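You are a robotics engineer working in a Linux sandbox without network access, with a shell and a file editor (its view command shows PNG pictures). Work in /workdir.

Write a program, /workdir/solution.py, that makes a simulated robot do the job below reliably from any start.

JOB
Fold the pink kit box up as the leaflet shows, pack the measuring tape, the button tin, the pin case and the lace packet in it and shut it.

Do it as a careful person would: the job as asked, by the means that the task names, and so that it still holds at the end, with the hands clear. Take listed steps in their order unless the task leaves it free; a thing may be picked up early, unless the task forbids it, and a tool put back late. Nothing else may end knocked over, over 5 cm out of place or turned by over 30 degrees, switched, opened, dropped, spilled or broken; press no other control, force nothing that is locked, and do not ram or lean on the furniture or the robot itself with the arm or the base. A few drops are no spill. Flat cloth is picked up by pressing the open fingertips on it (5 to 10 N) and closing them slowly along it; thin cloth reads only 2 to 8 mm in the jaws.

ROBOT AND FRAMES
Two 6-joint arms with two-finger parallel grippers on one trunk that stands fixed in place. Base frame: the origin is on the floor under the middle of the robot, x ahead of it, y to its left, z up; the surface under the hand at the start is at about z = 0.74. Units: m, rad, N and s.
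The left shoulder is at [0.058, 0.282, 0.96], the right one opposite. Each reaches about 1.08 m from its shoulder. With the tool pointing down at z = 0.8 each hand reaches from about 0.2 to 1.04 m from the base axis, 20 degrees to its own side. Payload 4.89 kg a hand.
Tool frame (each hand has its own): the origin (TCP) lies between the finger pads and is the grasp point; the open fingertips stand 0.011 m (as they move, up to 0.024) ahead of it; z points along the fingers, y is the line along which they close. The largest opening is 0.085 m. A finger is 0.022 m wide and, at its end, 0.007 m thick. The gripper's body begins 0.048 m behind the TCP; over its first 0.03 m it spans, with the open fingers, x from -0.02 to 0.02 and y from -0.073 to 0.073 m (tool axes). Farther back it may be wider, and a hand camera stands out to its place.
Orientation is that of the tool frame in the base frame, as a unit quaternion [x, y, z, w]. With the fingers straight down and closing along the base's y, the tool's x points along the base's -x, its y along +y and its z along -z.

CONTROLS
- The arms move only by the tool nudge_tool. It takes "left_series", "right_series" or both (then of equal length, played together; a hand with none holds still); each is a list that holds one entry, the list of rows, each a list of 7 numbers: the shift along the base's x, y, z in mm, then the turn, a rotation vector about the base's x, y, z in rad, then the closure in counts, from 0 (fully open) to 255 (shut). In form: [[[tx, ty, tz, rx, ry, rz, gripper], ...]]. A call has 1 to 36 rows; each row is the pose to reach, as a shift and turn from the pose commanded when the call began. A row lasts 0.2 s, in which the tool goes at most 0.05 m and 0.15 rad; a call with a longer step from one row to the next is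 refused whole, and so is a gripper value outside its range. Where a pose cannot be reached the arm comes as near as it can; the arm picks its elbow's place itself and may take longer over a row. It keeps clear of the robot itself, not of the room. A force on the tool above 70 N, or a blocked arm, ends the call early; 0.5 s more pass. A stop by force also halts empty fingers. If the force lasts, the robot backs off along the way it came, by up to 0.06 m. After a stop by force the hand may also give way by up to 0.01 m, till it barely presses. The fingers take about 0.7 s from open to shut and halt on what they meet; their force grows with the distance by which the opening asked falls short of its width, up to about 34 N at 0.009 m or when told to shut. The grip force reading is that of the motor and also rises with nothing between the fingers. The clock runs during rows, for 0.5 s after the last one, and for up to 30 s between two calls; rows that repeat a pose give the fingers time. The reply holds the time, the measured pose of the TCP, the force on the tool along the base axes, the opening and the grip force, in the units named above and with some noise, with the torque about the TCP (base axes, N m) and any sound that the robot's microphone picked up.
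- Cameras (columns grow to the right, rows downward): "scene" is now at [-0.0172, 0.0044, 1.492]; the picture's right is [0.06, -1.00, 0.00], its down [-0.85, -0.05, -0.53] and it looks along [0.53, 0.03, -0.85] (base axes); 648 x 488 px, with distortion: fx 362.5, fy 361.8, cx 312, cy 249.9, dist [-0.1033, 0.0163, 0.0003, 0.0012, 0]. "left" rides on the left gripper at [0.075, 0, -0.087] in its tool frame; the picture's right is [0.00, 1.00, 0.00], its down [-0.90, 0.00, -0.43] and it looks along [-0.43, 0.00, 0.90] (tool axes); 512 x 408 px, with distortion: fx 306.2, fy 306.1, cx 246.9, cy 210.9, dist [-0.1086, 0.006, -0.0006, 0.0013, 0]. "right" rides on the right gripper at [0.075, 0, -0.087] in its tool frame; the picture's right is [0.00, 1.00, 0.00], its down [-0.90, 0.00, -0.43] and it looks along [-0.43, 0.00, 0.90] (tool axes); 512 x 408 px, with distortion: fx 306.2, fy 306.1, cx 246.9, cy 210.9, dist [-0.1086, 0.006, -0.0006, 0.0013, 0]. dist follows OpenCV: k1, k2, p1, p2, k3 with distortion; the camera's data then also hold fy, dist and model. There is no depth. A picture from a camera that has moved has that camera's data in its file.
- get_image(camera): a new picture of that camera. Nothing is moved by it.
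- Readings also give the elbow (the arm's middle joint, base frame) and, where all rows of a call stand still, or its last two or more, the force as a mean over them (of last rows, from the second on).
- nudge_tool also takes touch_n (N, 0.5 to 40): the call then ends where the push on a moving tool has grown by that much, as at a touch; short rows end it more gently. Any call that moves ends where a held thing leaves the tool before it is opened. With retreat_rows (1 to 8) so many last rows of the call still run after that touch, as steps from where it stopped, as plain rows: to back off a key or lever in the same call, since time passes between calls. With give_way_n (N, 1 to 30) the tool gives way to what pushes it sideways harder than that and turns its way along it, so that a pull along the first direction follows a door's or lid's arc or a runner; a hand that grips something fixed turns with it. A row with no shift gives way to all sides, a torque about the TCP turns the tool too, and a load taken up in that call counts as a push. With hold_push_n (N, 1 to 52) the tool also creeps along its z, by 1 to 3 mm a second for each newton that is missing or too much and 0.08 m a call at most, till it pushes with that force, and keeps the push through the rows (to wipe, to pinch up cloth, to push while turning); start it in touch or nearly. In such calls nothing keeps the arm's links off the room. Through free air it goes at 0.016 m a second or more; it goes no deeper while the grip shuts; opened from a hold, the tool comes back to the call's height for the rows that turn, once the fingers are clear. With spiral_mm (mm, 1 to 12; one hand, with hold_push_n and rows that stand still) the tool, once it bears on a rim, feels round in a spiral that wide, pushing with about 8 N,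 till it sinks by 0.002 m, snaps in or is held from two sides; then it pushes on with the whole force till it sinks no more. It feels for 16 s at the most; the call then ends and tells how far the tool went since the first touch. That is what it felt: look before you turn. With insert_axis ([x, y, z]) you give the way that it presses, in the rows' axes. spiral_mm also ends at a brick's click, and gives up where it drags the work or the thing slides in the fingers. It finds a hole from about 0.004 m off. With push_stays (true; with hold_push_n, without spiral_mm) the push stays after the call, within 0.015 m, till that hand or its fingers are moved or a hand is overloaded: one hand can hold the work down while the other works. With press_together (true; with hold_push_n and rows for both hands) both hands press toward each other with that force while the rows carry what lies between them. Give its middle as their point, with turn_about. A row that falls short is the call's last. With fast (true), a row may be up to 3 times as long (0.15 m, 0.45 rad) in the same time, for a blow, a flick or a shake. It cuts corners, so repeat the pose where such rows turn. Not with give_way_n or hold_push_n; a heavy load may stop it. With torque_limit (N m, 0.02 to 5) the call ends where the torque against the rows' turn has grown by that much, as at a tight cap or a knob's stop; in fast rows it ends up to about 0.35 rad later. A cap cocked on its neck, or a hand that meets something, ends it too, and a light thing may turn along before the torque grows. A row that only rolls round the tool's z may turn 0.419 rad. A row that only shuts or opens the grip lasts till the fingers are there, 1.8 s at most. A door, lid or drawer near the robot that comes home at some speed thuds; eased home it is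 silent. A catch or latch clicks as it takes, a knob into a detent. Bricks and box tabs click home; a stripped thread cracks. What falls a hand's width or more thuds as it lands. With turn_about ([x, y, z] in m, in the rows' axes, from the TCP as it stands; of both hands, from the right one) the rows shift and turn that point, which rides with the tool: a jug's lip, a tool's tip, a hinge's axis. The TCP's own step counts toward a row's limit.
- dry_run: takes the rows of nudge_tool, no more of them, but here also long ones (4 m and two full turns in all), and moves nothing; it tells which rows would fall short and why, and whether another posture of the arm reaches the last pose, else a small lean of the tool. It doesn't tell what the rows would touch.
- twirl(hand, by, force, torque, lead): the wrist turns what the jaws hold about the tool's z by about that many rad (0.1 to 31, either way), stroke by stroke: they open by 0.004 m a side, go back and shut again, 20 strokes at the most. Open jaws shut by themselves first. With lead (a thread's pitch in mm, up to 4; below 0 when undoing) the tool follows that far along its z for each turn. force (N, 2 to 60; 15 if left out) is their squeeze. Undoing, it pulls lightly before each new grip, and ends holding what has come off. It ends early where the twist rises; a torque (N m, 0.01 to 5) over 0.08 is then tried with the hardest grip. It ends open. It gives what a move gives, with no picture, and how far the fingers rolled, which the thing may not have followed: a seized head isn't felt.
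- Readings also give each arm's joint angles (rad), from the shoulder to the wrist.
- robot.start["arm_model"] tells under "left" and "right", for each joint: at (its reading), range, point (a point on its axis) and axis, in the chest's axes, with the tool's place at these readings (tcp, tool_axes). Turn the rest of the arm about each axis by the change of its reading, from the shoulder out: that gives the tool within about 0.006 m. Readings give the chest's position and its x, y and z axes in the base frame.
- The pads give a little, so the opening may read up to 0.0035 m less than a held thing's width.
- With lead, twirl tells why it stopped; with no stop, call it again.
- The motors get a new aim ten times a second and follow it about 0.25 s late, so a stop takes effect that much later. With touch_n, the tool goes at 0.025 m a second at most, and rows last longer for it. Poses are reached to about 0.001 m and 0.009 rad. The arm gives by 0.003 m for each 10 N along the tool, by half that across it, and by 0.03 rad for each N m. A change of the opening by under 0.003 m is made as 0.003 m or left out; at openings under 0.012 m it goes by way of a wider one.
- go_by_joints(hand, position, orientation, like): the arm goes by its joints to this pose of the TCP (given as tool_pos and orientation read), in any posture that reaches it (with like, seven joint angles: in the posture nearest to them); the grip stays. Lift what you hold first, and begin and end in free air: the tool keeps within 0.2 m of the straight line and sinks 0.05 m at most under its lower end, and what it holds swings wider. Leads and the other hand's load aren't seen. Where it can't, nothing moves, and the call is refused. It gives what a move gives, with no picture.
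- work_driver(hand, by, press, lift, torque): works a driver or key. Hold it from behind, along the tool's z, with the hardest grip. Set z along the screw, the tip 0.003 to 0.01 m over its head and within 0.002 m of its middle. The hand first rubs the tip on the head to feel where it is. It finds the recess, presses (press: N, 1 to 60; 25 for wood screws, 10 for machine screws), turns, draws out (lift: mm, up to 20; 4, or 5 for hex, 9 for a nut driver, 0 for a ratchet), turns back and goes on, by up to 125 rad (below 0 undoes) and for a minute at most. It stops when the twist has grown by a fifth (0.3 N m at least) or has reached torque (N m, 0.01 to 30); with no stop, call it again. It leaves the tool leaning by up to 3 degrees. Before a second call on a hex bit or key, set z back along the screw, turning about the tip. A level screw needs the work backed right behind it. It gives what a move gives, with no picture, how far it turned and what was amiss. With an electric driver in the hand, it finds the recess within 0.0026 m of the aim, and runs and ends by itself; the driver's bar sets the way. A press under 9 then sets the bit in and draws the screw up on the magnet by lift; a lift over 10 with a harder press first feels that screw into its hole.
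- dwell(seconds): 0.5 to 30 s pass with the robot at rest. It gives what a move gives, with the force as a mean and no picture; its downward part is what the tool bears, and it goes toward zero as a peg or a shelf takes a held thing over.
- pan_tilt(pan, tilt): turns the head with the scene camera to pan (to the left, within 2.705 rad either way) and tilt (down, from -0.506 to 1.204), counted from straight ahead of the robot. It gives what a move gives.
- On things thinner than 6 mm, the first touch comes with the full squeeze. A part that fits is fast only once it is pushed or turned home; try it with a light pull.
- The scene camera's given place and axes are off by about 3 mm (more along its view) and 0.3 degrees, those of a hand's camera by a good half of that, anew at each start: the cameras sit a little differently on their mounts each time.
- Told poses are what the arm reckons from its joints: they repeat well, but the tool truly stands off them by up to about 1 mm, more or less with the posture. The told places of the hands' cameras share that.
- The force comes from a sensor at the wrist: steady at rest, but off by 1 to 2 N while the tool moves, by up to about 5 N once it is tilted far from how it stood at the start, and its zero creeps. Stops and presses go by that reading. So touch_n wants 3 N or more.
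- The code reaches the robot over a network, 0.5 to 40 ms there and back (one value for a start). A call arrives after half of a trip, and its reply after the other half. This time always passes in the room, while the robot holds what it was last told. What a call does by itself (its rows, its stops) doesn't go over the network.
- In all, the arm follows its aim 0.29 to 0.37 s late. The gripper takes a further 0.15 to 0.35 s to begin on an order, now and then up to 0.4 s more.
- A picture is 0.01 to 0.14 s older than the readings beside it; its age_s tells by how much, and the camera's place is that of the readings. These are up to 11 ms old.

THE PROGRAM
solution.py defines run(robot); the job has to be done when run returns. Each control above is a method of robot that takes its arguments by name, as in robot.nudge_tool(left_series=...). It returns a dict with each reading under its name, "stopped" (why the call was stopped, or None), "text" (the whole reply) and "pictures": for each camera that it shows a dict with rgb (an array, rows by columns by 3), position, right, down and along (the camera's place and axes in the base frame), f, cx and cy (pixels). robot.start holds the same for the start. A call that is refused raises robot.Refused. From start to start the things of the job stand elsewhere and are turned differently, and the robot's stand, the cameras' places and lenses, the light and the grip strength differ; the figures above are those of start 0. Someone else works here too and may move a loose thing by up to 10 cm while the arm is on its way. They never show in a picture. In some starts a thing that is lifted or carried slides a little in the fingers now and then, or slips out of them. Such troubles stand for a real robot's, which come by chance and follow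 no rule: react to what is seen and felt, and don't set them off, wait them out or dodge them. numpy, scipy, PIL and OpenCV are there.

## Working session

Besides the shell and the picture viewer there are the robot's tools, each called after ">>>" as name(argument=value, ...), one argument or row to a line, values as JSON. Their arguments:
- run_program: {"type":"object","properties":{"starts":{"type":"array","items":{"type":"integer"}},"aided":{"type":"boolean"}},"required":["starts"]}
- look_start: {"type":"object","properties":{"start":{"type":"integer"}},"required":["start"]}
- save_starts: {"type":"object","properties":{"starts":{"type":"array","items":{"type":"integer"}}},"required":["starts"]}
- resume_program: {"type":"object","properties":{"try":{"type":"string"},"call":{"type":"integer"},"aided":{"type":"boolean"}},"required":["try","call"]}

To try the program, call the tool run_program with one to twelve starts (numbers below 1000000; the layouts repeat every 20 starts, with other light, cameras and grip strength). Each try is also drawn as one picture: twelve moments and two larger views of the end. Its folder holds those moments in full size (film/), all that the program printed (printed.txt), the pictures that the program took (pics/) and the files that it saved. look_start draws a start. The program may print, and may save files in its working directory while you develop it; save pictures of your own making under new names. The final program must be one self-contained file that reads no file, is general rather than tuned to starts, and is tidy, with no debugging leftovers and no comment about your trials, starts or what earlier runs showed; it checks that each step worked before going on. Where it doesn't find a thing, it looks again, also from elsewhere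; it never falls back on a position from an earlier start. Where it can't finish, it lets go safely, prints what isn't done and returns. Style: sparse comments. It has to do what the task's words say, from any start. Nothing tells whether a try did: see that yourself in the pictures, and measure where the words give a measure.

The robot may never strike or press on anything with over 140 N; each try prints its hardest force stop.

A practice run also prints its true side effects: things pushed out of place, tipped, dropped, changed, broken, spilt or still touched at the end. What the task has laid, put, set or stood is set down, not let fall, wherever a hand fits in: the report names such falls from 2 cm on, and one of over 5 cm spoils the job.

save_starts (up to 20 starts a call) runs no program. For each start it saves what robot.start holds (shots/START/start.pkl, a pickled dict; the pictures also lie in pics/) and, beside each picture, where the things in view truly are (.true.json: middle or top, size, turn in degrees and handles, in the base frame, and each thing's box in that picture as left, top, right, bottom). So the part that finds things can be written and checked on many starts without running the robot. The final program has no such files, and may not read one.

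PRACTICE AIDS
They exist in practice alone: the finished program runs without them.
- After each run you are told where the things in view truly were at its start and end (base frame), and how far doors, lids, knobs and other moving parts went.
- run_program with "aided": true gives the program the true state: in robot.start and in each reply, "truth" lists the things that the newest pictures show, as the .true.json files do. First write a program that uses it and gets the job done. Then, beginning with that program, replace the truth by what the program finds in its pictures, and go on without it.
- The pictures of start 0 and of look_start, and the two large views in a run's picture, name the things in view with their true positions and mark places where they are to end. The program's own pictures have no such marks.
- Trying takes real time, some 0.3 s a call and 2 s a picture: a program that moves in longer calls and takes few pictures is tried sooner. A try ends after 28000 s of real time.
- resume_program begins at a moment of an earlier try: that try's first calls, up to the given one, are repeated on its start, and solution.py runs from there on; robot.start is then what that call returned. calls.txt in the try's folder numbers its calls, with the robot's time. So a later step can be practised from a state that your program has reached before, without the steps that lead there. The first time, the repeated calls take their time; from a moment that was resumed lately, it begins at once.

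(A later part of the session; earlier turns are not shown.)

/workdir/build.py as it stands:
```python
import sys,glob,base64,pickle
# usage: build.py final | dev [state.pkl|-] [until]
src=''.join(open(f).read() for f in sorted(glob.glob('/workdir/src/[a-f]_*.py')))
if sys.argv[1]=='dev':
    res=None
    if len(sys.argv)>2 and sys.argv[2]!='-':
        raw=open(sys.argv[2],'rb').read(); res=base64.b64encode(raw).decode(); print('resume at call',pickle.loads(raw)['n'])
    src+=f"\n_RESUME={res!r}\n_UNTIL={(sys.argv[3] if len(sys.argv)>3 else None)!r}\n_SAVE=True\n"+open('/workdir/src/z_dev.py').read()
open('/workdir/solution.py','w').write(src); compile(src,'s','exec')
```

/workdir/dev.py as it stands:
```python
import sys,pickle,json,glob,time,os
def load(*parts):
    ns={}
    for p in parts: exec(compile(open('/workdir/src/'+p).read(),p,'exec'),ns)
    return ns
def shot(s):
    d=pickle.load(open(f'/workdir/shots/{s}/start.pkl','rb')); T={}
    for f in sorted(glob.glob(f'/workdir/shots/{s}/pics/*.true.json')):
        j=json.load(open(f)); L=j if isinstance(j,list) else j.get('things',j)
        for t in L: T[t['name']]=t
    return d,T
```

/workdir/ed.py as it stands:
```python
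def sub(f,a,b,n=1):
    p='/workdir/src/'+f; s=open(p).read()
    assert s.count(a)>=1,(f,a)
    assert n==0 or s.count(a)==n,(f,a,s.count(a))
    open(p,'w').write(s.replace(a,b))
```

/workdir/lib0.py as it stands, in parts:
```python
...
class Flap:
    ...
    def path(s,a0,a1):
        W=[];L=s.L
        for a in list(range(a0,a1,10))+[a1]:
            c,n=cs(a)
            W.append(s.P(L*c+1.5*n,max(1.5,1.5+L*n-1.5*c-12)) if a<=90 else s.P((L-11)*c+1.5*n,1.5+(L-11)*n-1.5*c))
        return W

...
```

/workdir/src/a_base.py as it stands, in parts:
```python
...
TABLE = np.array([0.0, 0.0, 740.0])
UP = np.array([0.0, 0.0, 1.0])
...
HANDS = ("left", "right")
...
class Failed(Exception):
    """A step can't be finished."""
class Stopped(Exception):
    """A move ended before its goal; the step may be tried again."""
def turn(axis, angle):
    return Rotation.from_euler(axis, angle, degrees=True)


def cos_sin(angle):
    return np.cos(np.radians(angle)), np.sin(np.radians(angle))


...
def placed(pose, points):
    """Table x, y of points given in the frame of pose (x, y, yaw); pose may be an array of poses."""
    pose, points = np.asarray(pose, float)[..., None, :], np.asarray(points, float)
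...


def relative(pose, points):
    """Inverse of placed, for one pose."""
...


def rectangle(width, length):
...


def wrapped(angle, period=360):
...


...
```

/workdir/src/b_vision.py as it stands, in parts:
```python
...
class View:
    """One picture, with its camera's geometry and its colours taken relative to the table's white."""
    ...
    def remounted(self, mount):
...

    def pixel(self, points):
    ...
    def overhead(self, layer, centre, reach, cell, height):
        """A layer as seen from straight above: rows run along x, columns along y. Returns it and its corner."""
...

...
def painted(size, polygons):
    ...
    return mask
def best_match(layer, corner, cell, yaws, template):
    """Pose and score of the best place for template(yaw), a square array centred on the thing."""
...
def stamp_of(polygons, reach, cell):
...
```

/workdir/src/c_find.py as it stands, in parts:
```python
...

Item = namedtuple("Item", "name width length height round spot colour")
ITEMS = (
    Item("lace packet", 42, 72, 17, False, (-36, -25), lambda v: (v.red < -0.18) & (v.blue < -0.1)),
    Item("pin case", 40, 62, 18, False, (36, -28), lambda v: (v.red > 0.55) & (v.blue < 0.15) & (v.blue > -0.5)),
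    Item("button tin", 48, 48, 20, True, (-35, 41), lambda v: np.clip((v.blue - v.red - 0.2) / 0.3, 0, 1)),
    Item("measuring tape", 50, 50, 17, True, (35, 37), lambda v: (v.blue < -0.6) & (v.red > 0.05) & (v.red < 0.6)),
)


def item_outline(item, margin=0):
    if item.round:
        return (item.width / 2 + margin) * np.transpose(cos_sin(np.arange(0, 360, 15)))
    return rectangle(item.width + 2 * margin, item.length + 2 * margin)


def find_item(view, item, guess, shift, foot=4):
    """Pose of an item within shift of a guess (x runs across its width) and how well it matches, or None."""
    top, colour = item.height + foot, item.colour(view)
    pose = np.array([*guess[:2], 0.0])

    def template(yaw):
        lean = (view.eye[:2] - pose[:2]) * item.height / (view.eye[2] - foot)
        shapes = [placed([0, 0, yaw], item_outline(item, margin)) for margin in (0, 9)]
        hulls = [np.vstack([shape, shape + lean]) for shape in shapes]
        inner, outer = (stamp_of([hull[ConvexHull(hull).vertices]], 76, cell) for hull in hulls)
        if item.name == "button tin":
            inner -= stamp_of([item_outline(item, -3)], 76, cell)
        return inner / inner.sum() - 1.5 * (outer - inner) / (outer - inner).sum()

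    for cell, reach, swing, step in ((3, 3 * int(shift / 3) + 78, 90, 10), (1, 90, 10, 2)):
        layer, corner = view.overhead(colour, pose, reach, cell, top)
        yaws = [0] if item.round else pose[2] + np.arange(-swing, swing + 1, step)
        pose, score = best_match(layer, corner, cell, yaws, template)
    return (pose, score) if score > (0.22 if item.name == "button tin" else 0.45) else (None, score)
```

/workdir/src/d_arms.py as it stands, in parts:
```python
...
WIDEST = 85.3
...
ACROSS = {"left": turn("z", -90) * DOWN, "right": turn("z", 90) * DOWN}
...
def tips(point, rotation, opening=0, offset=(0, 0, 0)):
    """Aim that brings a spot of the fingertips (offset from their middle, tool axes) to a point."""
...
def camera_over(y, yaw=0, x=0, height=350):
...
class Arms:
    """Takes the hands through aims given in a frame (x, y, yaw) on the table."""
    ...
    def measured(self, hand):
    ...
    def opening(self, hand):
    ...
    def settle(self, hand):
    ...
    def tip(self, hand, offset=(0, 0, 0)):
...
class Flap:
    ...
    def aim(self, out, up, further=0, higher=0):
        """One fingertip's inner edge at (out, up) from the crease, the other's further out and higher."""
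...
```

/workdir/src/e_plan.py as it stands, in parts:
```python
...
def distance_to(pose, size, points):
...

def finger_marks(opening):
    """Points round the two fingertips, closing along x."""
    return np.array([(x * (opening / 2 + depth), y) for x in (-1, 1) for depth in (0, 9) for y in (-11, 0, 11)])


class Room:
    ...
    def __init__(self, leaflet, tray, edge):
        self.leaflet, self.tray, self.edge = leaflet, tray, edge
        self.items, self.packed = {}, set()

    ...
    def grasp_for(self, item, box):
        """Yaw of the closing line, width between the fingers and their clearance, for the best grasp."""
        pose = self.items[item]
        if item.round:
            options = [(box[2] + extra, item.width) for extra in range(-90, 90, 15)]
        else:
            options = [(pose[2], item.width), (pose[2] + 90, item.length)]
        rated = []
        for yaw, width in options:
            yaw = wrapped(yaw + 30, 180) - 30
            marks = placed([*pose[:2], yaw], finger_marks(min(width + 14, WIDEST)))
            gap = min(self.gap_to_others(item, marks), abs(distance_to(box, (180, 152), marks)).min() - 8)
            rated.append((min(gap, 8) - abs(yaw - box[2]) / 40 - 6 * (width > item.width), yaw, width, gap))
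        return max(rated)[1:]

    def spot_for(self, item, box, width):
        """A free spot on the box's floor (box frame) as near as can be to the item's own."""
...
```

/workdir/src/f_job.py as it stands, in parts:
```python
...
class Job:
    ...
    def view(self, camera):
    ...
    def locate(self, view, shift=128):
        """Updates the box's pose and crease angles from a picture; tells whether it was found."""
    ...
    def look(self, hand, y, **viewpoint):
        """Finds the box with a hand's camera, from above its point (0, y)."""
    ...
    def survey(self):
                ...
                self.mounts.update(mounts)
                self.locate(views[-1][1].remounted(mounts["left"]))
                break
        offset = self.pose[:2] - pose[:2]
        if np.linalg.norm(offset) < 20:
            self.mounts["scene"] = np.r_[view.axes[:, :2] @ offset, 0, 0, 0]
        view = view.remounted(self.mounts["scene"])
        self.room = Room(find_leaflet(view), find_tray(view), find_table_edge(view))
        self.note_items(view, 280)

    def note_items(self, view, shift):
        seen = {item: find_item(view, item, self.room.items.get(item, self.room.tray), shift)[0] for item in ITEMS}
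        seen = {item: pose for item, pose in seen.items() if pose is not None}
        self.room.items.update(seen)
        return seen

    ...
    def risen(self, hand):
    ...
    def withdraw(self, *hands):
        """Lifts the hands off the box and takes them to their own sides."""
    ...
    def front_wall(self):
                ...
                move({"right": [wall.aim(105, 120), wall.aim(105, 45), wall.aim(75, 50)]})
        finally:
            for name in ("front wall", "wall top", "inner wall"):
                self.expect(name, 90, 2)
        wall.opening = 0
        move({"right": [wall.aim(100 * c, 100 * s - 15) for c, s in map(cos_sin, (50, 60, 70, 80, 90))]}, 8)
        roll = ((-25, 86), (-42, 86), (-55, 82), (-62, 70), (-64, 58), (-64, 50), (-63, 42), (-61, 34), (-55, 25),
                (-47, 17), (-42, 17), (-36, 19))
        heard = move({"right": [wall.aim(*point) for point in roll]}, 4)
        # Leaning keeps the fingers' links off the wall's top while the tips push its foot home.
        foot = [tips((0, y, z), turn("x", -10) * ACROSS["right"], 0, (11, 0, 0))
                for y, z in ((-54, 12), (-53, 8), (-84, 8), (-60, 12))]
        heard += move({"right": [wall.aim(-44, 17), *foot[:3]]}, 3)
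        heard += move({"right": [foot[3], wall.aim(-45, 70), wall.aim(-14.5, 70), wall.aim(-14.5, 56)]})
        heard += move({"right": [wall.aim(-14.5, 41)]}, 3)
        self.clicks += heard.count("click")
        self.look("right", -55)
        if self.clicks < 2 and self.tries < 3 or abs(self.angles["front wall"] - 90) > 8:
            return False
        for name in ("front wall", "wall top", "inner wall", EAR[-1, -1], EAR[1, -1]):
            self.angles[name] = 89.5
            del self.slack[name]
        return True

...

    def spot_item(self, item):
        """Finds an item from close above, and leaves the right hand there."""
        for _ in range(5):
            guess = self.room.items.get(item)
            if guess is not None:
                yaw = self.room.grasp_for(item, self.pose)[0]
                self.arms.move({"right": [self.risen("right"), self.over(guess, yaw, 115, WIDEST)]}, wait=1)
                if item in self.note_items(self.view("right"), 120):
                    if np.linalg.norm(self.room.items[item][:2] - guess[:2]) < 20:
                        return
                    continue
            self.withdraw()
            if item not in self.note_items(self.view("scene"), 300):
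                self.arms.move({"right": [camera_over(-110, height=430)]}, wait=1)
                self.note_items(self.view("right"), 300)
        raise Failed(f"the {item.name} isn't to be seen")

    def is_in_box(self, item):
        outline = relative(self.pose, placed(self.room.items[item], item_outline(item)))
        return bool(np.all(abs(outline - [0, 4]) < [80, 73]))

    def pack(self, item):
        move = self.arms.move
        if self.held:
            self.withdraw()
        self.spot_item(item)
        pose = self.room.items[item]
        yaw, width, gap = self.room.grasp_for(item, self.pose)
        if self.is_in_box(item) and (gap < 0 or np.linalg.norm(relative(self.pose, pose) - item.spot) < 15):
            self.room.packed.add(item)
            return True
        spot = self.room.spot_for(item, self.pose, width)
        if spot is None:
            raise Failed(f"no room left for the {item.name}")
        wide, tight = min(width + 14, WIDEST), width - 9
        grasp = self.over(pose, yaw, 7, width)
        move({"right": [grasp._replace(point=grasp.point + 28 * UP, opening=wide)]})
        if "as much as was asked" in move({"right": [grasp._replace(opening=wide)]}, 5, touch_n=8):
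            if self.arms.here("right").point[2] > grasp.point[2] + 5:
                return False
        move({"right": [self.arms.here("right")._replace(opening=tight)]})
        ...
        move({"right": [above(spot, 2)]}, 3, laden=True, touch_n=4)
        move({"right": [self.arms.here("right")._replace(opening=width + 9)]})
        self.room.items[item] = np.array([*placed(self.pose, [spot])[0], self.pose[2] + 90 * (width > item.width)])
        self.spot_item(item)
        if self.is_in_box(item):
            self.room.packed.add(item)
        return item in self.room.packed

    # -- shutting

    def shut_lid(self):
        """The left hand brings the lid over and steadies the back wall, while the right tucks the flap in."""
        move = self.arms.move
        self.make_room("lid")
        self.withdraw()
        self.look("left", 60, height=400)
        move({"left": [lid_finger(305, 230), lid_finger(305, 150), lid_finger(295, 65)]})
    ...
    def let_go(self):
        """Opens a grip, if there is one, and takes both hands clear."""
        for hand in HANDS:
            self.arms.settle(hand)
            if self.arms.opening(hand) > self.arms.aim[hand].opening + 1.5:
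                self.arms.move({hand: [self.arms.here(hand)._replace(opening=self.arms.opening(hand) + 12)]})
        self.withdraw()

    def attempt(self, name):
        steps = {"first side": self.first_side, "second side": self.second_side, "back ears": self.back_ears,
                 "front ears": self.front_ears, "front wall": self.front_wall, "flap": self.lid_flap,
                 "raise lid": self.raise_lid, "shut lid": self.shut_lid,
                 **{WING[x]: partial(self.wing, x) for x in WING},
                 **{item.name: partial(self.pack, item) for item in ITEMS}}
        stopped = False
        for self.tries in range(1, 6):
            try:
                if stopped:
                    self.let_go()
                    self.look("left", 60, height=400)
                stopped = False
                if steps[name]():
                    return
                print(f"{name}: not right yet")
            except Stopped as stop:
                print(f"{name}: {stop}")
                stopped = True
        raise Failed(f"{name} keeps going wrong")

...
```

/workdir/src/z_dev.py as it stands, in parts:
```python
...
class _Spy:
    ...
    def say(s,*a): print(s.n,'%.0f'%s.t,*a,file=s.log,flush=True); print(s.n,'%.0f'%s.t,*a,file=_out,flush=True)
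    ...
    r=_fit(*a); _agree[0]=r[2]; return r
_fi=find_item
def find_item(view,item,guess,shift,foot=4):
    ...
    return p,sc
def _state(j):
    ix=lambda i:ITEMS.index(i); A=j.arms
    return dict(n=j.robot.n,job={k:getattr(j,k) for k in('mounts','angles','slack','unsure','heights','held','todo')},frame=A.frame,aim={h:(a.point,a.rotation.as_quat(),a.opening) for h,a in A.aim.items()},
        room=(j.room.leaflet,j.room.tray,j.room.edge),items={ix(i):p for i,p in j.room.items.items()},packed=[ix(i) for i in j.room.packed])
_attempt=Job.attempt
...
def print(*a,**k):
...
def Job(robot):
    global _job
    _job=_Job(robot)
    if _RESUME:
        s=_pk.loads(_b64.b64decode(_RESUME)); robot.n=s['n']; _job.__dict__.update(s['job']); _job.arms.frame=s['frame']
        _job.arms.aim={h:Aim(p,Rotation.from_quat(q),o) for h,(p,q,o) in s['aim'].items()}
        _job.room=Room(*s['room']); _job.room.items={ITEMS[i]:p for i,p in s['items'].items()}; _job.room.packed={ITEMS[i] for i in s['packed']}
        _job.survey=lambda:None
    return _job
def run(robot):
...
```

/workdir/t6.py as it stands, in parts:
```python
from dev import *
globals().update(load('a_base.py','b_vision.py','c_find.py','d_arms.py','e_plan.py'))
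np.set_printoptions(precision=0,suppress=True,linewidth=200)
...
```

View /tmp/m.png

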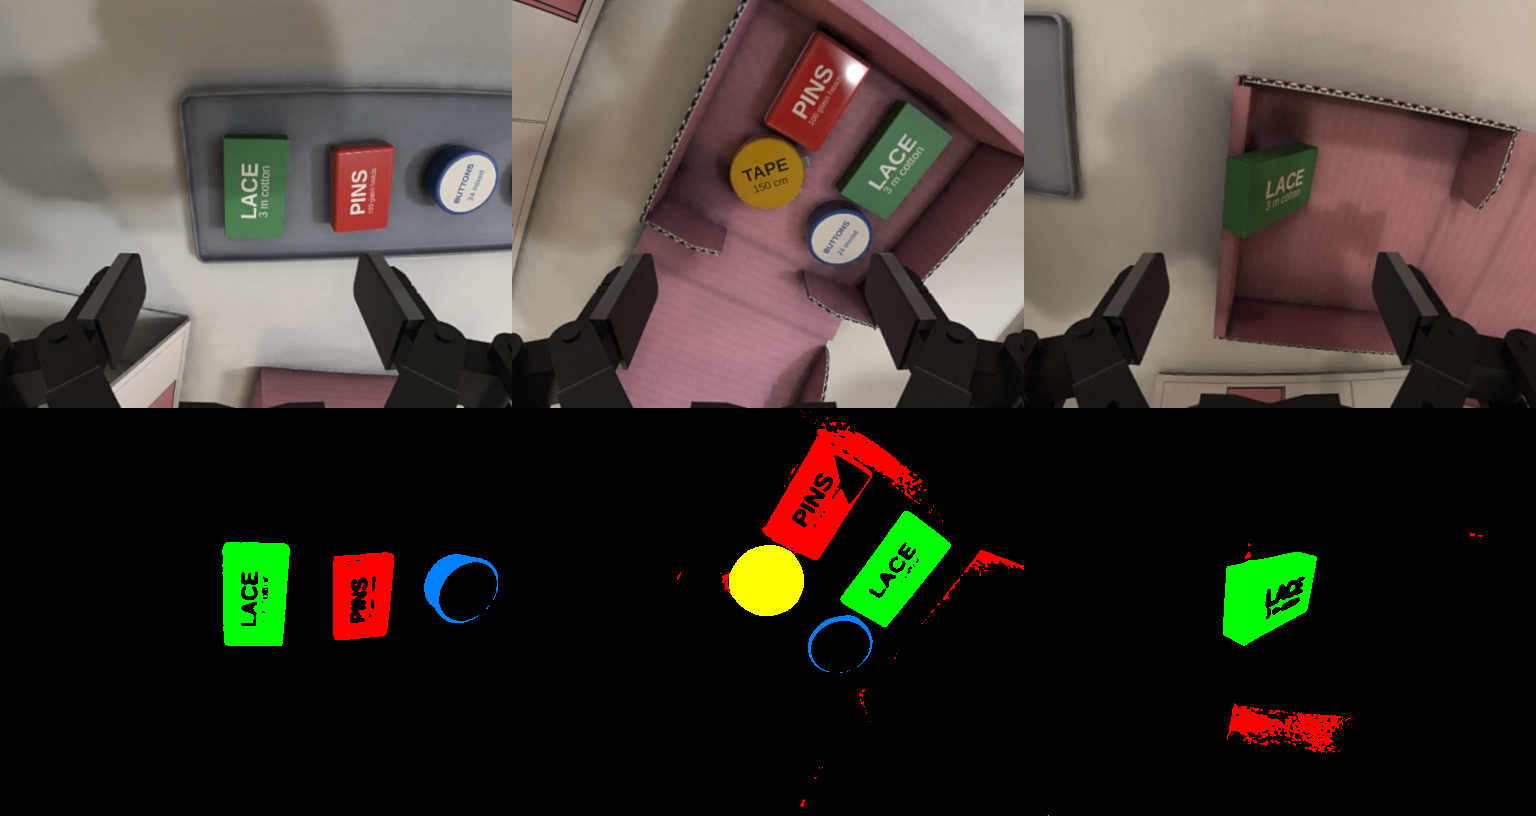

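```bash
cd /workdir && cat > t10.py <<'EOF'
from dev import *
import numpy as np, cv2
np.set_printoptions(precision=2,suppress=True,linewidth=200)
g=load('a_base.py','b_vision.py','c_find.py'); View=g['View']; ITEMS=g['ITEMS']
for s in (0,1,4,7,8,13,16):
    A=[];B=[]
    for f in sorted(glob.glob(f'runs/048_start{s}/v*.pkl'))[-14:-1]:
        pic,T=pickle.load(open(f,'rb')); t=T.get('pin case')
        if not t: continue
        v=View(pic); c=np.array(t['centre'])*1000-[0,0,740]
        if np.linalg.norm(v.eye-c)>300: continue
        def m(mar):
            o=g['placed']([c[0],c[1],t['yaw']+90],g['rectangle'](40+mar,62+mar)); P=np.vstack([np.c_[o,np.full(4,c[2]+d)] for d in (-9,9)])
            return g['painted'](v.size,[cv2.convexHull(v.pixel(P).astype(np.float32))[:,0]])>0
        a=m(-6)&~v.dark; b=~m(12)&(v.red>0.3)&(v.blue>-0.3)&(v.bright>0.12)
        A.append(np.percentile(v.red[a],[15,25,50]) if a.sum()>500 else [np.nan]*3); B.append([np.percentile(v.red[b],q) for q in (90,99,99.9)])
    print(s,'pin min',np.nanmin(A,0),'med',np.nanmedian(A,0),'card max',np.max(B,0))
EOF
python t10.py
```

```text
0 pin min [0.25 0.38 0.8 ] med [0.61 0.86 1.09] card max [0.55 0.63 0.79]
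1 pin min [0.42 0.64 0.82] med [0.56 0.77 1.08] card max [0.54 0.62 0.76]
4 pin min [0.35 0.48 0.95] med [0.56 0.77 1.11] card max [0.54 0.68 0.82]
7 pin min [0.37 0.51 0.89] med [0.59 0.83 1.09] card max [0.52 0.67 0.75]
8 pin min [0.2  0.21 0.24] med [0.55 0.83 1.06] card max [0.51 0.6  0.72]
13 pin min [0.46 0.59 1.02] med [0.56 0.82 1.08] card max [0.55 0.63 0.74]
16 pin min [0.37 0.49 0.95] med [0.61 0.87 1.09] card max [0.51 0.62 0.68]
```

```bash
cd /workdir && cat > t10.py <<'EOF'
from dev import *
import numpy as np, cv2
np.set_printoptions(precision=3,suppress=True,linewidth=200)
g=load('a_base.py','b_vision.py','c_find.py'); View=g['View']; ITEMS=g['ITEMS']
rules={'old':lambda v:(v.red>0.55)&(v.blue<0.15),'r.7':lambda v:v.red>0.7,'r-b.6':lambda v:v.red-v.blue>0.6,'r-2b.6':lambda v:(v.red-2*v.blue>0.6)&(v.red>0.45),'r-2b.7':lambda v:(v.red-2*v.blue>0.7)&(v.red>0.5),'r.65b':lambda v:(v.red>0.65)&(v.bright>0.2)}
R={k:[] for k in rules}; S=[]
for s in (0,1,4,7,8,13,16):
    for f in sorted(glob.glob(f'runs/048_start{s}/v*.pkl'))[-14:-1]:
        pic,T=pickle.load(open(f,'rb')); t=T.get('pin case')
        if not t or (s==8 and 228<int(f[-7:-4])<240): continue
        v=View(pic); c=np.array(t['centre'])*1000-[0,0,740]
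        if np.linalg.norm(v.eye-c)>300: continue
        def m(mar):
            o=g['placed']([c[0],c[1],t['yaw']+90],g['rectangle'](40+mar,62+mar)); P=np.vstack([np.c_[o,np.full(4,c[2]+d)] for d in (-9,9)])
            return g['painted'](v.size,[cv2.convexHull(v.pixel(P).astype(np.float32))[:,0]])>0
        a=m(-4)&(v.bright>0.15); b=~m(12)
        if a.sum()<1500: continue
        for k,r in rules.items():
            x=r(v)&(v.blue>-0.5); R[k].append((x[a].mean(),x[b].sum()/a.sum()))
        q=b&(v.red>0.55)&(v.blue>-0.5); S.append([np.median(z[w]) if w.any() else np.nan for w in (a,q) for z in (v.red,v.blue,v.bright)])
for k in R: x=np.array(R[k]); print(k,'hit min/med',x[:,0].min().round(2),np.median(x[:,0]).round(2),'false max/med',x[:,1].max().round(3),np.median(x[:,1]).round(3))
print(np.nanpercentile(S,[0,50,100],axis=0))
EOF
python t10.py
```

```text
old hit min/med 0.65 0.85 false max/med 0.597 0.18
r.7 hit min/med 0.59 0.78 false max/med 0.067 0.003
r-b.6 hit min/med 0.7 0.84 false max/med 0.267 0.02
r-2b.6 hit min/med 0.71 0.84 false max/med 0.168 0.007
r-2b.7 hit min/med 0.61 0.79 false max/med 0.038 0.001
r.65b hit min/med 0.61 0.81 false max/med 0.09 0.001
[[ 0.791 -0.154  0.515  0.56   0.02   0.147]
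 [ 1.069 -0.079  0.648  0.578  0.085  0.261]
 [ 1.251 -0.015  0.992  0.613  0.166  0.414]]
```

```bash
cd /workdir && cp -r src /tmp/src_048 && cat > /tmp/edit1.py <<'EOF'
import sys; sys.path.insert(0,'/workdir')
from ed import sub
s=open('/workdir/src/c_find.py').read()
i=s.index('Item = namedtuple')
s=s[:i]+'''Item = namedtuple("Item", "name width length height round spot colour")
Lie = namedtuple("Lie", "pose height normal yaw width")
ITEMS = (
    Item("measuring tape", 50, 50, 17, True, (35, 39), lambda v: (v.blue < -0.6) & (v.red > 0.05) & (v.red < 0.6)),
    Item("button tin", 48, 48, 20, True, (-35, 42), lambda v: np.clip((v.blue - v.red - 0.2) / 0.3, 0, 1)),
    Item("pin case", 40, 62, 18, False, (36, -28),
         lambda v: (v.red > 0.5) & (v.red - 2 * v.blue > 0.65) & (v.blue > -0.45)),
    Item("lace packet", 42, 72, 17, False, (-36, -25), lambda v: (v.red < -0.18) & (v.blue < -0.1)),
)


def item_outline(item, margin=0):
    if item.round:
        return (item.width / 2 + margin) * np.transpose(cos_sin(np.arange(0, 360, 15)))
    return rectangle(item.width + 2 * margin, item.length + 2 * margin)


def find_item(view, item, guess, shift, foot=4, least=0.45):
    """Pose (x runs across its width) of an item that lies flat within shift of a guess, or None."""
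    top, colour = item.height + foot, item.colour(view)
    pose, ringed = np.array([*guess[:2], 0.0]), item.name == "button tin"

    def template(yaw):
        lean = (view.eye[:2] - pose[:2]) * item.height / (view.eye[2] - foot)
        shapes = [placed([0, 0, yaw], item_outline(item, margin)) for margin in (0, 9)]
        hulls = [np.vstack([shape, shape + lean]) for shape in shapes]
        inner, outer = (stamp_of([hull[ConvexHull(hull).vertices]], 76, cell) for hull in hulls)
        band = outer - inner
        if ringed:
            inner -= stamp_of([item_outline(item, -3)], 76, cell)
        return inner / inner.sum() - 1.5 * band / band.sum()

    for cell, reach, swing, step in ((3, 3 * int(shift / 3) + 78, 90, 10), (1, 90, 10, 2)):
        layer, corner = view.overhead(colour, pose, reach, cell, top)
        yaws = [0] if item.round else pose[2] + np.arange(-swing, swing + 1, step)
        pose, score = best_match(layer, corner, cell, yaws, template)
    return pose if score > least / (1 + ringed) else None


def item_pixels(view, item, near):
    """Pixels of the largest patch of an item's colour around a point."""
    circle = near + 75 * np.c_[np.transpose(cos_sin(np.arange(0, 360, 30))), np.zeros(12)]
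    mask = (item.colour(view) > 0.5) * painted(view.size, [view.pixel(circle)])
    if item.name == "button tin":
        _, patches = cv2.connectedComponents(cv2.dilate(mask, np.ones((9, 9))))
    else:
        _, patches = cv2.connectedComponents(cv2.morphologyEx(mask, cv2.MORPH_OPEN, np.ones((3, 3))))
    patches = patches * mask
    sizes = np.bincount(patches.ravel(), minlength=2)[1:]
    return np.argwhere(patches == sizes.argmax() + 1)[:, ::-1] if sizes.max() > 120 else None


def fit_item(views, item, guess):
    """How an item lies, flat or not, from its outlines in several pictures; None if they don't fit it.

    Yaw and width are those of its most level axis, along which it can be gripped when it is tilted.
    """
    near, ways = np.array([*guess[:2], 15]), np.array(cos_sin(np.arange(0, 360, 10)))
    patches = [item_pixels(view, item, near) for view in views]
    if any(patch is None for patch in patches):
        return None
    seen = np.concatenate([(patch @ ways).max(0) for patch in patches])
    corners = np.array([(*point, z * item.height / 2) for point in item_outline(item) for z in (-1, 1)])

    def misses(state):
        axes = cv2.Rodrigues(state[3:] / 30)[0]
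        reaches = [(view.pixel(state[:3] + corners @ axes.T) @ ways).max(0) for view in views]
        return np.r_[np.concatenate(reaches) - seen, 12 * axes[:2, 2]]

    starts = [turn("z", guess[2] + yaw) * turn(axis, tilt) for yaw in (0, 60, 120)
              for axis in "xy" for tilt in ((-50, 0, 50, 90) if axis == "x" else (-50, 50, 90))]
    fit = min((least_squares(misses, np.r_[near, 30 * start.as_rotvec()], loss="soft_l1", max_nfev=25)
               for start in starts), key=lambda fit: fit.cost)
    if np.median(abs(fit.fun)) > 2.5:
        return None
    across, along, normal = cv2.Rodrigues(fit.x[3:] / 30)[0].T
    if item.round:
        across = np.cross(normal, UP)
    level, width = across, item.width
    if abs(across[2]) > abs(along[2]) + 0.2:
        level, width = along, item.length
    yaw = np.degrees(np.arctan2(level[1], level[0]))
    return Lie(np.array([*fit.x[:2], yaw + 90 * (width > item.width)]), fit.x[2], normal * np.copysign(1, normal[2]),
               yaw, width)


'''
open('/workdir/src/c_find.py','w').write(s)

s=open('/workdir/src/f_job.py').read()
i=s.index('    def spot_item'); j=s.index('    # -- shutting')
s=s[:i]+'''    def spot_item(self, item):
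        """Finds out how an item lies, from two places close above it."""
        for attempt in range(7):
            guess, views = self.room.items.get(item), []
            if guess is not None:
                yaw = self.pose[2] + (0, 60, -60)[attempt // 3]
                for point in placed([*guess[:2], yaw], [(-55, 30), (55, 30)]):
                    self.arms.move({"right": [self.risen("right"), self.over(point, yaw, 118, WIDEST)]}, wait=1)
                    views.append(self.view("right"))
                self.note_items(views[1], 120)
                found = find_item(views[1], item, guess, 120, least=0.2)
                lie = fit_item(views, item, guess if found is None else found)
                if lie:
                    self.room.items[item] = lie.pose
                    if np.linalg.norm(lie.pose[:2] - guess[:2]) < 30:
                        return lie
                    continue
                if found is not None and np.linalg.norm(found[:2] - guess[:2]) > 15:
                    self.room.items[item] = found
                    continue
            self.withdraw()
            self.arms.move({"right": [camera_over(-110, height=430)]}, wait=1)
            found = find_item(self.view("right"), item, placed(self.pose, [(0, -110)])[0], 260, least=0.3)
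            if found is None:
                self.withdraw()
                found = find_item(self.view("scene"), item, self.room.tray, 380, least=0.25)
            if found is not None:
                self.room.items[item] = found
        raise Failed(f"the {item.name} isn't to be seen")

    def is_in_box(self, item, lie):
        outline = relative(self.pose, placed(lie.pose, item_outline(item)))
        return lie.normal[2] > 0.94 and lie.height < 21 and bool(np.all(abs(outline - [0, 6]) < [94, 83]))

    def grip(self, item, lie, yaw, width):
        move, wide = self.arms.move, min(width + 14, WIDEST)
        grasp = self.over(lie.pose, yaw, max(6, lie.height - 7), width)._replace(opening=wide)
        near_box = distance_to(self.pose, (183, 163), lie.pose) < 65
        move({"right": [self.risen("right"), self.over(lie.pose, yaw, 90, wide)]})
        move({"right": [grasp._replace(point=grasp.point + (52 if near_box else 28) * UP)]})
        move({"right": [grasp]}, 5, touch_n=8)
        if self.arms.here("right").point[2] > grasp.point[2] + 7:
            raise Stopped(f"the fingers don't get down beside the {item.name}")
        move({"right": [self.arms.here("right")._replace(opening=width - 9)]})
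        if abs(self.arms.opening("right") - width + 1.5) > 4.5:
            raise Stopped(f"the {item.name} isn't between the fingers")

    def set_down(self):
        """Lowers what the right hand holds till it touches, and lets go of it."""
        here = self.arms.here("right")
        self.arms.move({"right": [here._replace(point=here.point + (2 - self.arms.tip("right")[2]) * UP)]},
                       3, laden=True, touch_n=4)
        self.arms.move({"right": [self.arms.here("right")._replace(opening=self.arms.opening("right") + 10)]})

    def lay_flat(self, item, lie):
        """Takes an item that leans or stands on edge back to the tray, and tips it flat there."""
        self.grip(item, lie, reachable(lie.yaw), lie.width)
        here, home = self.arms.here("right"), self.room.homes.get(item, self.room.tray)
        closing = self.arms.measured("right")[1].apply([0, 1, 0])
        lean = np.clip(np.degrees(np.arctan2(closing @ np.cross(lie.normal, UP), lie.normal[2])), -30, 30)
        yaw = reachable(home[2] + 90 * (lie.width > item.width))
        rotation = self.over(home, yaw, 0, 0).rotation * turn("y", lean)
        aims = [tips((*relative(self.pose, home), z), rotation, here.opening) for z in (105, 55)]
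        self.arms.move({"right": [self.arms.risen("right", 105), *aims]}, 25, 0.12, laden=True)
        self.set_down()
        self.room.items[item] = home

    def pack(self, item):
        move = self.arms.move
        self.withdraw(*(HANDS if self.held else ["left"]))
        lie = self.spot_item(item)
        if lie.normal[2] < 0.92:
            self.lay_flat(item, lie)
            lie = self.spot_item(item)
        yaw, width, gap = self.room.grasp_for(item, self.pose)
        if self.is_in_box(item, lie) and (gap < 0 or np.linalg.norm(relative(self.pose, lie.pose) - item.spot) < 15):
            self.room.packed.add(item)
            return True
        spot = self.room.spot_for(item, self.pose, width)
        if spot is None:
            raise Failed(f"no room left for the {item.name}")
        self.grip(item, lie, yaw, width)

        def above(point, height):
            return tips((*point, height), ACROSS["right"], width)._replace(opening=width - 9)

        here = self.arms.here("right")
        beside = distance_to(np.zeros(3), (183, 163), here.point) > 70 and here.point[1] < -140
        aims = [self.arms.risen("right", 37 if beside else 69)] + ([above((spot[0], -140), 69)] if beside else [])
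        move({"right": [*aims, above(spot, 69)]}, 25, 0.12, wait=1, laden=True)
        before = self.pose
        if self.locate(self.view("left")) and np.linalg.norm(self.pose[:2] - before[:2]) > 5:
            move({"right": [above(spot, 69)]}, 25, 0.12, wait=1, laden=True)
        else:
            self.arms.frame = before
        if self.arms.opening("right") < width - 6:
            raise Stopped(f"the {item.name} has slipped out")
        in_hand = find_item(self.view("right"), item, placed(self.pose, [spot])[0], 24, 66, 0.35)
        if in_hand is not None:
            spot = spot - [0, np.clip(relative(self.pose, in_hand)[1] - spot[1], -15, 15)]
        self.room.items[item] = np.array([*placed(self.pose, [spot])[0], self.pose[2] + 90 * (width > item.width)])
        move({"right": [above(spot, 69), above(spot, 36)]}, 20, laden=True)
        self.set_down()
        if self.is_in_box(item, self.spot_item(item)):
            self.room.packed.add(item)
        return item in self.room.packed

'''+s[j:]
open('/workdir/src/f_job.py','w').write(s)
sub('f_job.py','''        self.note_items(view, 280)

''','''        self.room.homes = self.note_items(view, 280)

''')
sub('f_job.py',"self.room.tray), shift)[0] for","self.room.tray), shift) for")
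sub('e_plan.py',"self.items, self.packed = {}, set()","self.items, self.homes, self.packed = {}, {}, set()")
sub('e_plan.py',"yaw = wrapped(yaw + 30, 180) - 30","yaw = reachable(yaw)")
sub('e_plan.py','''def finger_marks(opening):''','''def reachable(yaw):
    """Of the two yaws of a closing line, the one that suits the right wrist."""
    return wrapped(yaw + 30, 180) - 30


def finger_marks(opening):''')
sub('f_job.py','''        """Opens a grip, if there is one, and takes both hands clear."""
        for hand in HANDS:
            self.arms.settle(hand)
            if self.arms.opening(hand) > self.arms.aim[hand].opening + 1.5:
                self.arms.move({hand: [self.arms.here(hand)._replace(opening=self.arms.opening(hand) + 12)]})
''','''        """Sets down what is carried, opens any other grip, and takes both hands clear."""
        for hand in HANDS:
            self.arms.settle(hand)
            if self.arms.opening(hand) > self.arms.aim[hand].opening + 1.5:
                if hand == "right" and self.arms.opening(hand) > 25:
                    self.set_down()
                else:
                    self.arms.move({hand: [self.arms.here(hand)._replace(opening=self.arms.opening(hand) + 12)]})
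''')
sub('f_job.py',"range(1, 6):\n            try:","range(1, 7):\n            try:")
s=open('/workdir/src/f_job.py').read()
i=s.index('        heard = move({"right": [wall.aim(*point)'); j=s.index('        self.look("right", -55)\n        if self.clicks')
s=s[:i]+'''        self.clicks += move({"right": [wall.aim(*point) for point in roll]}, 4).count("click")
        # Leaning keeps the fingers' links off the wall's top while the tips push its foot home.
        back, low, home = (tips((0, y, z), turn("x", -10) * ACROSS["right"], 0, (11, 0, 0))
                           for y, z in ((-54, 12), (-53, 8), (-84, 8)))
        over = [wall.aim(-44, 17), wall.aim(-45, 70), wall.aim(-14.5, 70)]
        self.clicks += move({"right": [over[0], back, low, home]}, 3).count("click")
        for _ in range(3):
            for aims, step in (([back, low], 10), ([home], 3), ([back, *over[1:], wall.aim(-14.5, 56)], 45),
                               ([wall.aim(-14.5, 41)], 3)):
                self.clicks += move({"right": aims}, step).count("click")
            if self.clicks >= 2:
                break
            move({"right": over[::-1]})
'''+s[j:]
s=s.replace('if self.clicks < 2 and self.tries < 3 or abs','if self.clicks < 2 and self.tries < 2 or abs')
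open('/workdir/src/f_job.py','w').write(s)

s=open('/workdir/src/z_dev.py').read()
i=s.index('_fi=find_item'); j=s.index('def _state')
s=s[:i]+'''_fi=fit_item
def fit_item(views,item,guess):
    t0=_time.time(); L=_fi(views,item,guess); t=_job.robot.truth.get(item.name)
    tr=(np.array(t['centre'])*1000-TABLE,t['yaw'],t['tilt']) if t else None
    if L is None: _job.robot.say('item',item.name,None,tr)
    else: _job.robot.say('item',item.name,'box',relative(_job.pose,L.pose),'z %.1f tilt %.0f w %d'%(L.height,np.degrees(np.arccos(min(1,L.normal[2]))),L.width),*(('err',np.r_[L.pose[:2],L.height]-tr[0],'yaw %.0f'%wrapped(L.pose[2]-tr[1]-90,180),'true tilt',tr[2]) if t else ()),'%.1fs'%(_time.time()-t0))
    return L
'''+s[j:]
s=s.replace("packed=[ix(i) for i in j.room.packed])","packed=[ix(i) for i in j.room.packed],homes={ix(i):p for i,p in j.room.homes.items()})")
s=s.replace("_job.room.packed={ITEMS[i] for i in s['packed']}","_job.room.packed={ITEMS[i] for i in s['packed']}\n        if 'homes' in s: _job.room.homes={ITEMS[i]:p for i,p in s['homes'].items()}\n        else: _job.room.items={ITEMS[3-i]:p for i,p in s['items'].items()}; _job.room.homes=dict(_job.room.items); _job.todo=[n for n in _job.todo if n not in [i.name for i in ITEMS]][:-1]+[i.name for i in ITEMS]+['shut lid']")
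open('/workdir/src/z_dev.py','w').write(s)
EOF
python /tmp/edit1.py && grep -n "find_item" t3.py | head; python build.py dev runs/048_start11/state_lace_packet.pkl "shut lid"
```

```text
24:        ps,sc=find_item(v,it,tr,280)
resume at call 177
```

```bash
cd /workdir && python - <<'EOF'
s=open('build.py').read()
s=s.replace('''\\n_SAVE=True\\n"''','''\\n_SAVE=True\\n_X={sys.argv[4] if len(sys.argv)>4 else '{}'}\\n"''')
open('build.py','w').write(s)
open('src/z_dev.py','a').write('''
_move=Arms.move
def _mv(self,paths,step=45,swing=0.14,wait=0,laden=False,**o):
    D=_X.get('drops',{}).get(_job.todo[0] if _job.todo else '',[]) if laden and wait==1 else []
    if D:
        x,y=D.pop(0); a=paths['right']; e=a[-1]._replace(point=np.array([x,y,a[-1].point[2]]))
        _move(self,{'right':[*a[:-1],e]},step,swing,0,True); _job.robot.say('DEV DROP',x,y)
        _move(self,{'right':[e._replace(opening=e.opening+22)]*4}); raise Stopped('dev drop')
    return _move(self,paths,step,swing,wait,laden,**o)
Arms.move=_mv
''')
EOF
python build.py dev runs/048_start11/state_lace_packet.pkl "shut lid" "dict(drops={'measuring tape':[(35,-66),(35,-90)],'button tin':[(-35,-72),(-35,-84)],'pin case':[(36,-62),(36,-92)],'lace packet':[(-36,-58),(-36,-70)]})"
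```

```text
resume at call 177
```

>>> resume_program(
  try="048_start11",
  call=177,
  aided=true,
)

```text
start 11: the program ran to its end; ended at 628 s after 145 calls; force stops 0; side effects: kit buttons was dropped, not set down; button tin was let fall 6 cm into its place; picture: runs/050_start11/film.png
truly, at the start (base frame, m): pink kit box middle [0.468, 0.151, 0.741], turned 32.0 degrees; measuring tape middle [0.442, -0.328, 0.752], turned 19.0 degrees; pink kit box inside top [0.467, 0.152, 0.743], turned 32.0 degrees; button tin middle [0.447, -0.249, 0.754], turned -9.0 degrees; pin case middle [0.444, -0.175, 0.753], turned 3.0 degrees; lace packet middle [0.448, -0.101, 0.752], turned -4.0 degrees; pink kit box right front ear middle [0.623, 0.12, 0.741], turned to -0.0 degrees (shut 90.0, open 0.0); box leaflet middle [0.779, 0.222, 0.873], turned -80.0 degrees; pink kit box right side middle [0.567, 0.212, 0.741], turned to 0.0 degrees (shut 90.0, open 0.0); pink kit box front wall middle [0.524, 0.061, 0.741], turned to -0.0 degrees (shut 90.0, open 0.0); pink kit box wall top middle [0.538, 0.038, 0.741], turned to -0.0 degrees (shut 90.0, open 0.0); pink kit box inner wall middle [0.552, 0.015, 0.741], turned to -0.0 degrees (shut 90.0, open 0.0); pink kit box right back ear middle [0.511, 0.301, 0.741], turned to 0.0 degrees (shut 90.0, open 0.0); folded yellow t-shirt middle [0.662, -0.444, 0.771], turned -89.0 degrees; pink kit box back wall middle [0.413, 0.241, 0.741], turned to -0.0 degrees (shut 90.0, open 0.0); pink kit box left front ear middle [0.426, -0.001, 0.741], turned to -0.0 degrees (shut 90.0, open 0.0)
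truly, at the end (base frame, m): pink kit box middle [0.505, 0.15, 0.741], turned -1.0 degrees; measuring tape middle [0.54, 0.187, 0.751], turned 39.0 degrees; pink kit box inside top [0.505, 0.151, 0.743], turned -1.0 degrees; button tin middle [0.468, 0.006, 0.75], turned -14.0 degrees; pin case middle [0.444, -0.175, 0.753], turned 3.0 degrees; lace packet middle [0.448, -0.101, 0.752], turned -4.0 degrees; pink kit box lid flap middle [0.507, 0.41, 0.855], turned to 58.6 degrees (shut 90.0, open 0.0); pink kit box lid middle [0.506, 0.341, 0.8], turned to -0.2 degrees (shut 90.0, open 0.0); pink kit box left lid wing middle [0.421, 0.336, 0.818], turned to 94.9 degrees (shut 90.0, open 0.0); pink kit box right lid wing middle [0.591, 0.335, 0.818], turned to 95.7 degrees (shut 90.0, open 0.0); notions tray middle [0.445, -0.213, 0.745], turned -1.0 degrees; pink kit box wall top middle [0.504, 0.071, 0.79], turned to 85.5 degrees (shut 90.0, open 0.0); pink kit box back wall middle [0.506, 0.253, 0.753], turned to 28.1 degrees (shut 90.0, open 0.0); pink kit box front wall middle [0.504, 0.068, 0.766], turned to 89.4 degrees (shut 90.0, open 0.0); pink kit box inner wall middle [0.504, 0.075, 0.766], turned to 93.6 degrees (shut 90.0, open 0.0); pink kit box left back ear middle [0.44, 0.231, 0.766], turned to 85.5 degrees (shut 90.0, open 0.0)
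truly, parts that move: pink kit box right front ear turns from 90 (shut) to 0 (open) degrees: -0 at the start, -27.9 to 155.4 on the way, 89.6 at the end; pink kit box right side turns from 90 (shut) to 0 (open) degrees: 0 at the start, 0 to 146.5 on the way, 89 at the end; pink kit box front wall turns from 90 (shut) to 0 (open) degrees: -0 at the start, -0 to 90.6 on the way, 89.4 at the end; pink kit box wall top turns from 90 (shut) to 0 (open) degrees: -0 at the start, -0 to 97.4 on the way, 85.5 at the end; pink kit box inner wall turns from 90 (shut) to 0 (open) degrees: -0 at the start, -0 to 109.3 on the way, 93.6 at the end; pink kit box right back ear turns from 90 (shut) to 0 (open) degrees: 0 at the start, -27.9 to 155.9 on the way, 86.6 at the end; pink kit box back wall turns from 90 (shut) to 0 (open) degrees: -0 at the start, -0.2 to 80.2 on the way, 28.1 at the end; pink kit box left front ear turns from 90 (shut) to 0 (open) degrees: -0 at the start, -28.1 to 153.8 on the way, 89.6 at the end
measuring tape: dev drop
measuring tape: dev drop
button tin: dev drop
button tin: dev drop
button tin: out of reach
button tin: out of reach
button tin: out of reach
button tin: out of reach
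Stopped: button tin keeps going wrong. Not done: button tin, pin case, lace packet, shut lid.
```

```bash
cd /workdir; cut -c1-250 runs/050_start11/dev.txt | grep -v " see " | head -50; awk '/== button/{f=1} f' runs/050_start11/moves.txt | cut -c1-100 | sed -n '36,62p'
```

```text
177 383 == measuring tape real 717
182 392 item measuring tape box [ -59.5 -474.5] z 11.5 tilt 35 w 50 err [ 0.9  0.3 -0.5] yaw 90 true tilt 0 0.4s
193 410 item measuring tape box [ -55.7 -478.8] z 12.1 tilt 36 w 50 err [ 0.7 -0.   0.1] yaw -70 true tilt 0 0.4s
198 420 DEV DROP 35 -66
199 422 PRINT measuring tape: dev drop
207 434 item measuring tape None (array([539.,  88.,  28.]), -1.0, 90)
214 445 item measuring tape box [ 34.7 -57.2] z 22.9 tilt 79 w 50 err [ 0.3  3.8 -5.1] yaw -88 true tilt 90 0.3s
225 465 item measuring tape box [ -56.1 -504.6] z 15.1 tilt 7 w 50 err [ 0.4  0.7 -1.9] yaw 6 true tilt 11 0.3s
230 476 DEV DROP 35 -90
231 478 PRINT measuring tape: dev drop
239 492 item measuring tape None (array([543.,  14.,   8.]), 39.0, 180)
246 502 item measuring tape box [  40.  -133.9] z 3.4 tilt 10 w 50 err [ 0.9  1.4 -4.6] yaw 59 true tilt 180 0.4s
260 521 item measuring tape box [35.5 38.6] z 7.3 tilt 12 w 50 err [ 0.4  0.9 -3.7] yaw 63 true tilt 180 0.3s
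260 521 == button tin real 913
265 527 item button tin box [ -55. -398.] z 12.9 tilt 7 w 48 err [ 0.5  0.8 -1.1] yaw 79 true tilt 0 0.3s
270 537 DEV DROP -35 -72
271 539 PRINT button tin: dev drop
279 553 item button tin None (array([469., 120.,  13.]), 12.0, 180)
286 564 item button tin box [-36.5 -28. ] z 8.9 tilt 10 w 48 err [ 0.1  1.5 -4.1] yaw 77 true tilt 180 0.4s
291 573 DEV DROP -35 -84
292 575 PRINT button tin: dev drop
300 587 item button tin None (array([468.,   6.,  10.]), -14.0, 0)
306 597 ! ["right hand out of reach, approached as far as the arm can: row 10 (row 10: the arm would meet the robot's body"]
306 597 PRINT button tin: out of reach
311 607 ! ["right hand out of reach, approached as far as the arm can: row 10 (row 10: the arm would meet the robot's body"]
311 607 PRINT button tin: out of reach
316 616 ! ["right hand out of reach, approached as far as the arm can: row 10 (row 10: the arm would meet the robot's body"]
316 616 PRINT button tin: out of reach
321 626 ! ["right hand out of reach, approached as far as the arm can: row 10 (row 10: the arm would meet the robot's body"]
321 626 PRINT button tin: out of reach
321 626 PRINT Stopped: button tin keeps going wrong. Not done: button tin, pin case, lace packet, shut lid.
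295 580 see True 204 [504.7 149.   -0.3] [-0.3 -1.   0.7]
296 582.4 _mv l[ -2.3 290.7 239.3] F[-0.3  0.7 -0.5] o85.1 f=59 l=-0 nwg=95 fwg=96 wt=86 bw=28 fw=89
297 585.8 _mv r[-90.3   2.8 117.5] F[ 0.5 -0.7 -0.3] o85.1 ns=89 nbe=86 nfe=90 f=59 wt=86 iw=94 fw=8
299 587.4 _mv r[ 20.    2.1 118.1] F[-0.2 -0.6  0.1] o85.1 wt=86 fs=89 iw=94 fw=89 ffe=90 fbe=87 f=5
300 587 item button tin None (array([468.,   6.,  10.]), -14.0, 0)
301 590.7 _mv l[ -1.7 290.  239.2] F[-0.6  0.7 -1.1] o85.1 r[   1.8 -289.8  239.3] F[0.3 0.8 0. ] o8
302 592.5 _mv r[  51.3 -109.5  317.2] F[-0.1 -0.3 -0.2] o85.1 f=59 l=-0 nwg=95 fwg=96 wt=86 bw=28 ff
304 594.4 _mv l[ -1.7 290.1 239.1] F[-0.8  0.9 -1.1] o85.1 r[   1.7 -289.4  238.8] F[-0.1 -0.5 -0.7]
306 597 ! ["right hand out of reach, approached as far as the arm can: row 10 (row 10: the arm would
306 597.0 _mv r[-355.2 -397.5  151.3] F[ 0.3 -0.2  0.1] o85.1 f=59 l=-0 nwg=95 fwg=96 bw=28 nbe=86 f
306 597 PRINT button tin: out of reach
307 599.7 _mv l[ -1.7 290.4 239.2] F[-0.8  1.2  0. ] o85.1 r[   2.4 -289.4  240.2] F[0.1 0.6 0. ] o8
308 601.9 _mv l[ 50.7  60.3 287.2] F[-0.3  2.1 -1.6] o85.1 fwg=96 fbe=87 f=59 l=-0 fs=89 nwg=95 wt=8
309 602 see True 205 [504.8 149.2  -0.3] [-0.2 -0.8  0.7] nbe=80/86
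310 604.0 _mv l[ -2.4 290.6 239.5] F[-1.1  0.9 -0.7] o85.1 f=59 l=-0 nwg=95 fwg=96 wt=86 bw=28 fw=89
311 607 ! ["right hand out of reach, approached as far as the arm can: row 10 (row 10: the arm would
311 606.7 _mv r[-355.9 -398.   153.4] F[0.4 0.3 0.1] o85.1 f=59 l=-0 nwg=95 fwg=96 bw=28 nbe=86 fbe=
311 607 PRINT button tin: out of reach
312 609.3 _mv l[ -1.2 290.6 239.1] F[-0.1  1.1 -1.1] o85.1 r[   3.1 -289.5  238.9] F[ 0.3 -0.5  0.1]
313 611.5 _mv l[ 50.9  60.6 287.3] F[-1.   1.9 -1.3] o85.1 fwg=96 fbe=87 f=59 l=-0 fs=89 nwg=95 wt=8
314 612 see True 203 [504.8 149.4  -0.3] [-0.2 -0.6  0.7] nbe=79/86
315 613.6 _mv l[ -1.4 290.8 239.3] F[-0.1  0.5 -0.4] o85.1 f=59 l=-0 nwg=95 fwg=96 wt=86 bw=28 fw=89
316 616 ! ["right hand out of reach, approached as far as the arm can: row 10 (row 10: the arm would
316 616.2 _mv r[-356.9 -397.5  151.5] F[ 0.4  0.  -0.2] o85.1 f=59 l=-0 nwg=95 fwg=96 bw=28 nbe=86 f
316 616 PRINT button tin: out of reach
317 618.9 _mv l[ -1.5 290.4 239.7] F[-0.9  1.3 -0.3] o85.1 r[   2.8 -290.6  239.7] F[0.  0.  0.3] o8
318 621.1 _mv l[ 50.7  60.2 287.7] F[-0.7  2.4 -1.4] o85.1 fwg=96 fbe=87 f=59 l=-0 fs=89 nwg=95 wt=8
```

```bash
cd /workdir && ls runs/050_start11/v*.pkl | xargs -n1 basename | tr '\n' ' '; cat > t11.py <<'EOF'
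from dev import *
import numpy as np, cv2
g=load('a_base.py','b_vision.py','c_find.py'); View=g['View']; ITEMS={i.name:i for i in g['ITEMS']}
d=sys.argv[1]; M=pickle.load(open(sorted(glob.glob(d+'/p*.pkl'))[0],'rb'))[4]; tiles=[]
for a in sys.argv[2:]:
    n,name=a.split(':'); it=[i for k,i in ITEMS.items() if name in k][0]
    pic,T=pickle.load(open(f'{d}/v{n}.pkl','rb')); v=View(pic).remounted(M['right']); t=T[it.name]; c=np.array(t['centre'])*1000-[0,0,740]
    u=v.pixel(c); r=int(50*306/np.linalg.norm(v.eye-c)); k=150/r
    A=np.array([[k,0,150-k*u[0]],[0,k,150-k*u[1]]]); im=cv2.warpAffine(pic['rgb'],A,(300,300),flags=cv2.INTER_CUBIC)
    m=cv2.warpAffine((it.colour(v)>0.5).astype(np.uint8)*255,A,(300,300),flags=cv2.INTER_NEAREST); m=np.dstack([m]*3)
    o=g['placed']([c[0],c[1],t['yaw']+90],g['item_outline'](it)); P=np.vstack([np.c_[o,np.full(len(o),c[2]+z*it.height/2)] for z in (-1,1)])
    h=cv2.convexHull((v.pixel(P)*k+A[:,2]).astype(np.float32)); cv2.polylines(m,[(h*16).astype(np.int32)],True,(255,0,0),1,shift=4)
    tiles.append(np.vstack([im,m])); print(t)
cv2.imwrite('/tmp/m.png',np.hstack(tiles)[...,::-1])
EOF
python t11.py runs/050_start11 182:tape 214:tape 246:tape 286:tin 303:tin
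```

```text
v180.pkl v182.pkl v191.pkl v193.pkl v202.pkl v205.pkl v207.pkl v210.pkl v212.pkl v214.pkl v223.pkl v225.pkl v234.pkl v237.pkl v239.pkl v242.pkl v244.pkl v246.pkl v252.pkl v253.pkl v258.pkl v260.pkl v263.pkl v265.pkl v274.pkl v277.pkl v279.pkl v282.pkl v284.pkl v286.pkl v295.pkl v298.pkl v300.pkl v303.pkl v305.pkl v309.pkl v314.pkl v319.pkl {'name': 'measuring tape', 'centre': [0.442, -0.328, 0.752], 'size': [0.05, 0.05, 0.017], 'yaw': 19.0, 'tilt': 0, 'foot_top_z': [0.744, 0.761]}
{'name': 'measuring tape', 'centre': [0.539, 0.088, 0.768], 'size': [0.05, 0.05, 0.017], 'yaw': -1.0, 'tilt': 90, 'foot_top_z': [0.739, 0.797]}
{'name': 'measuring tape', 'centre': [0.543, 0.014, 0.748], 'size': [0.05, 0.05, 0.017], 'yaw': 39.0, 'tilt': 180, 'foot_top_z': [0.74, 0.757]}
{'name': 'button tin', 'centre': [0.469, 0.12, 0.753], 'size': [0.048, 0.048, 0.02], 'yaw': 12.0, 'tilt': 180, 'foot_top_z': [0.743, 0.763]}
{'name': 'button tin', 'centre': [0.468, 0.006, 0.75], 'size': [0.048, 0.048, 0.02], 'yaw': -14.0, 'tilt': 0, 'foot_top_z': [0.74, 0.76]}
```

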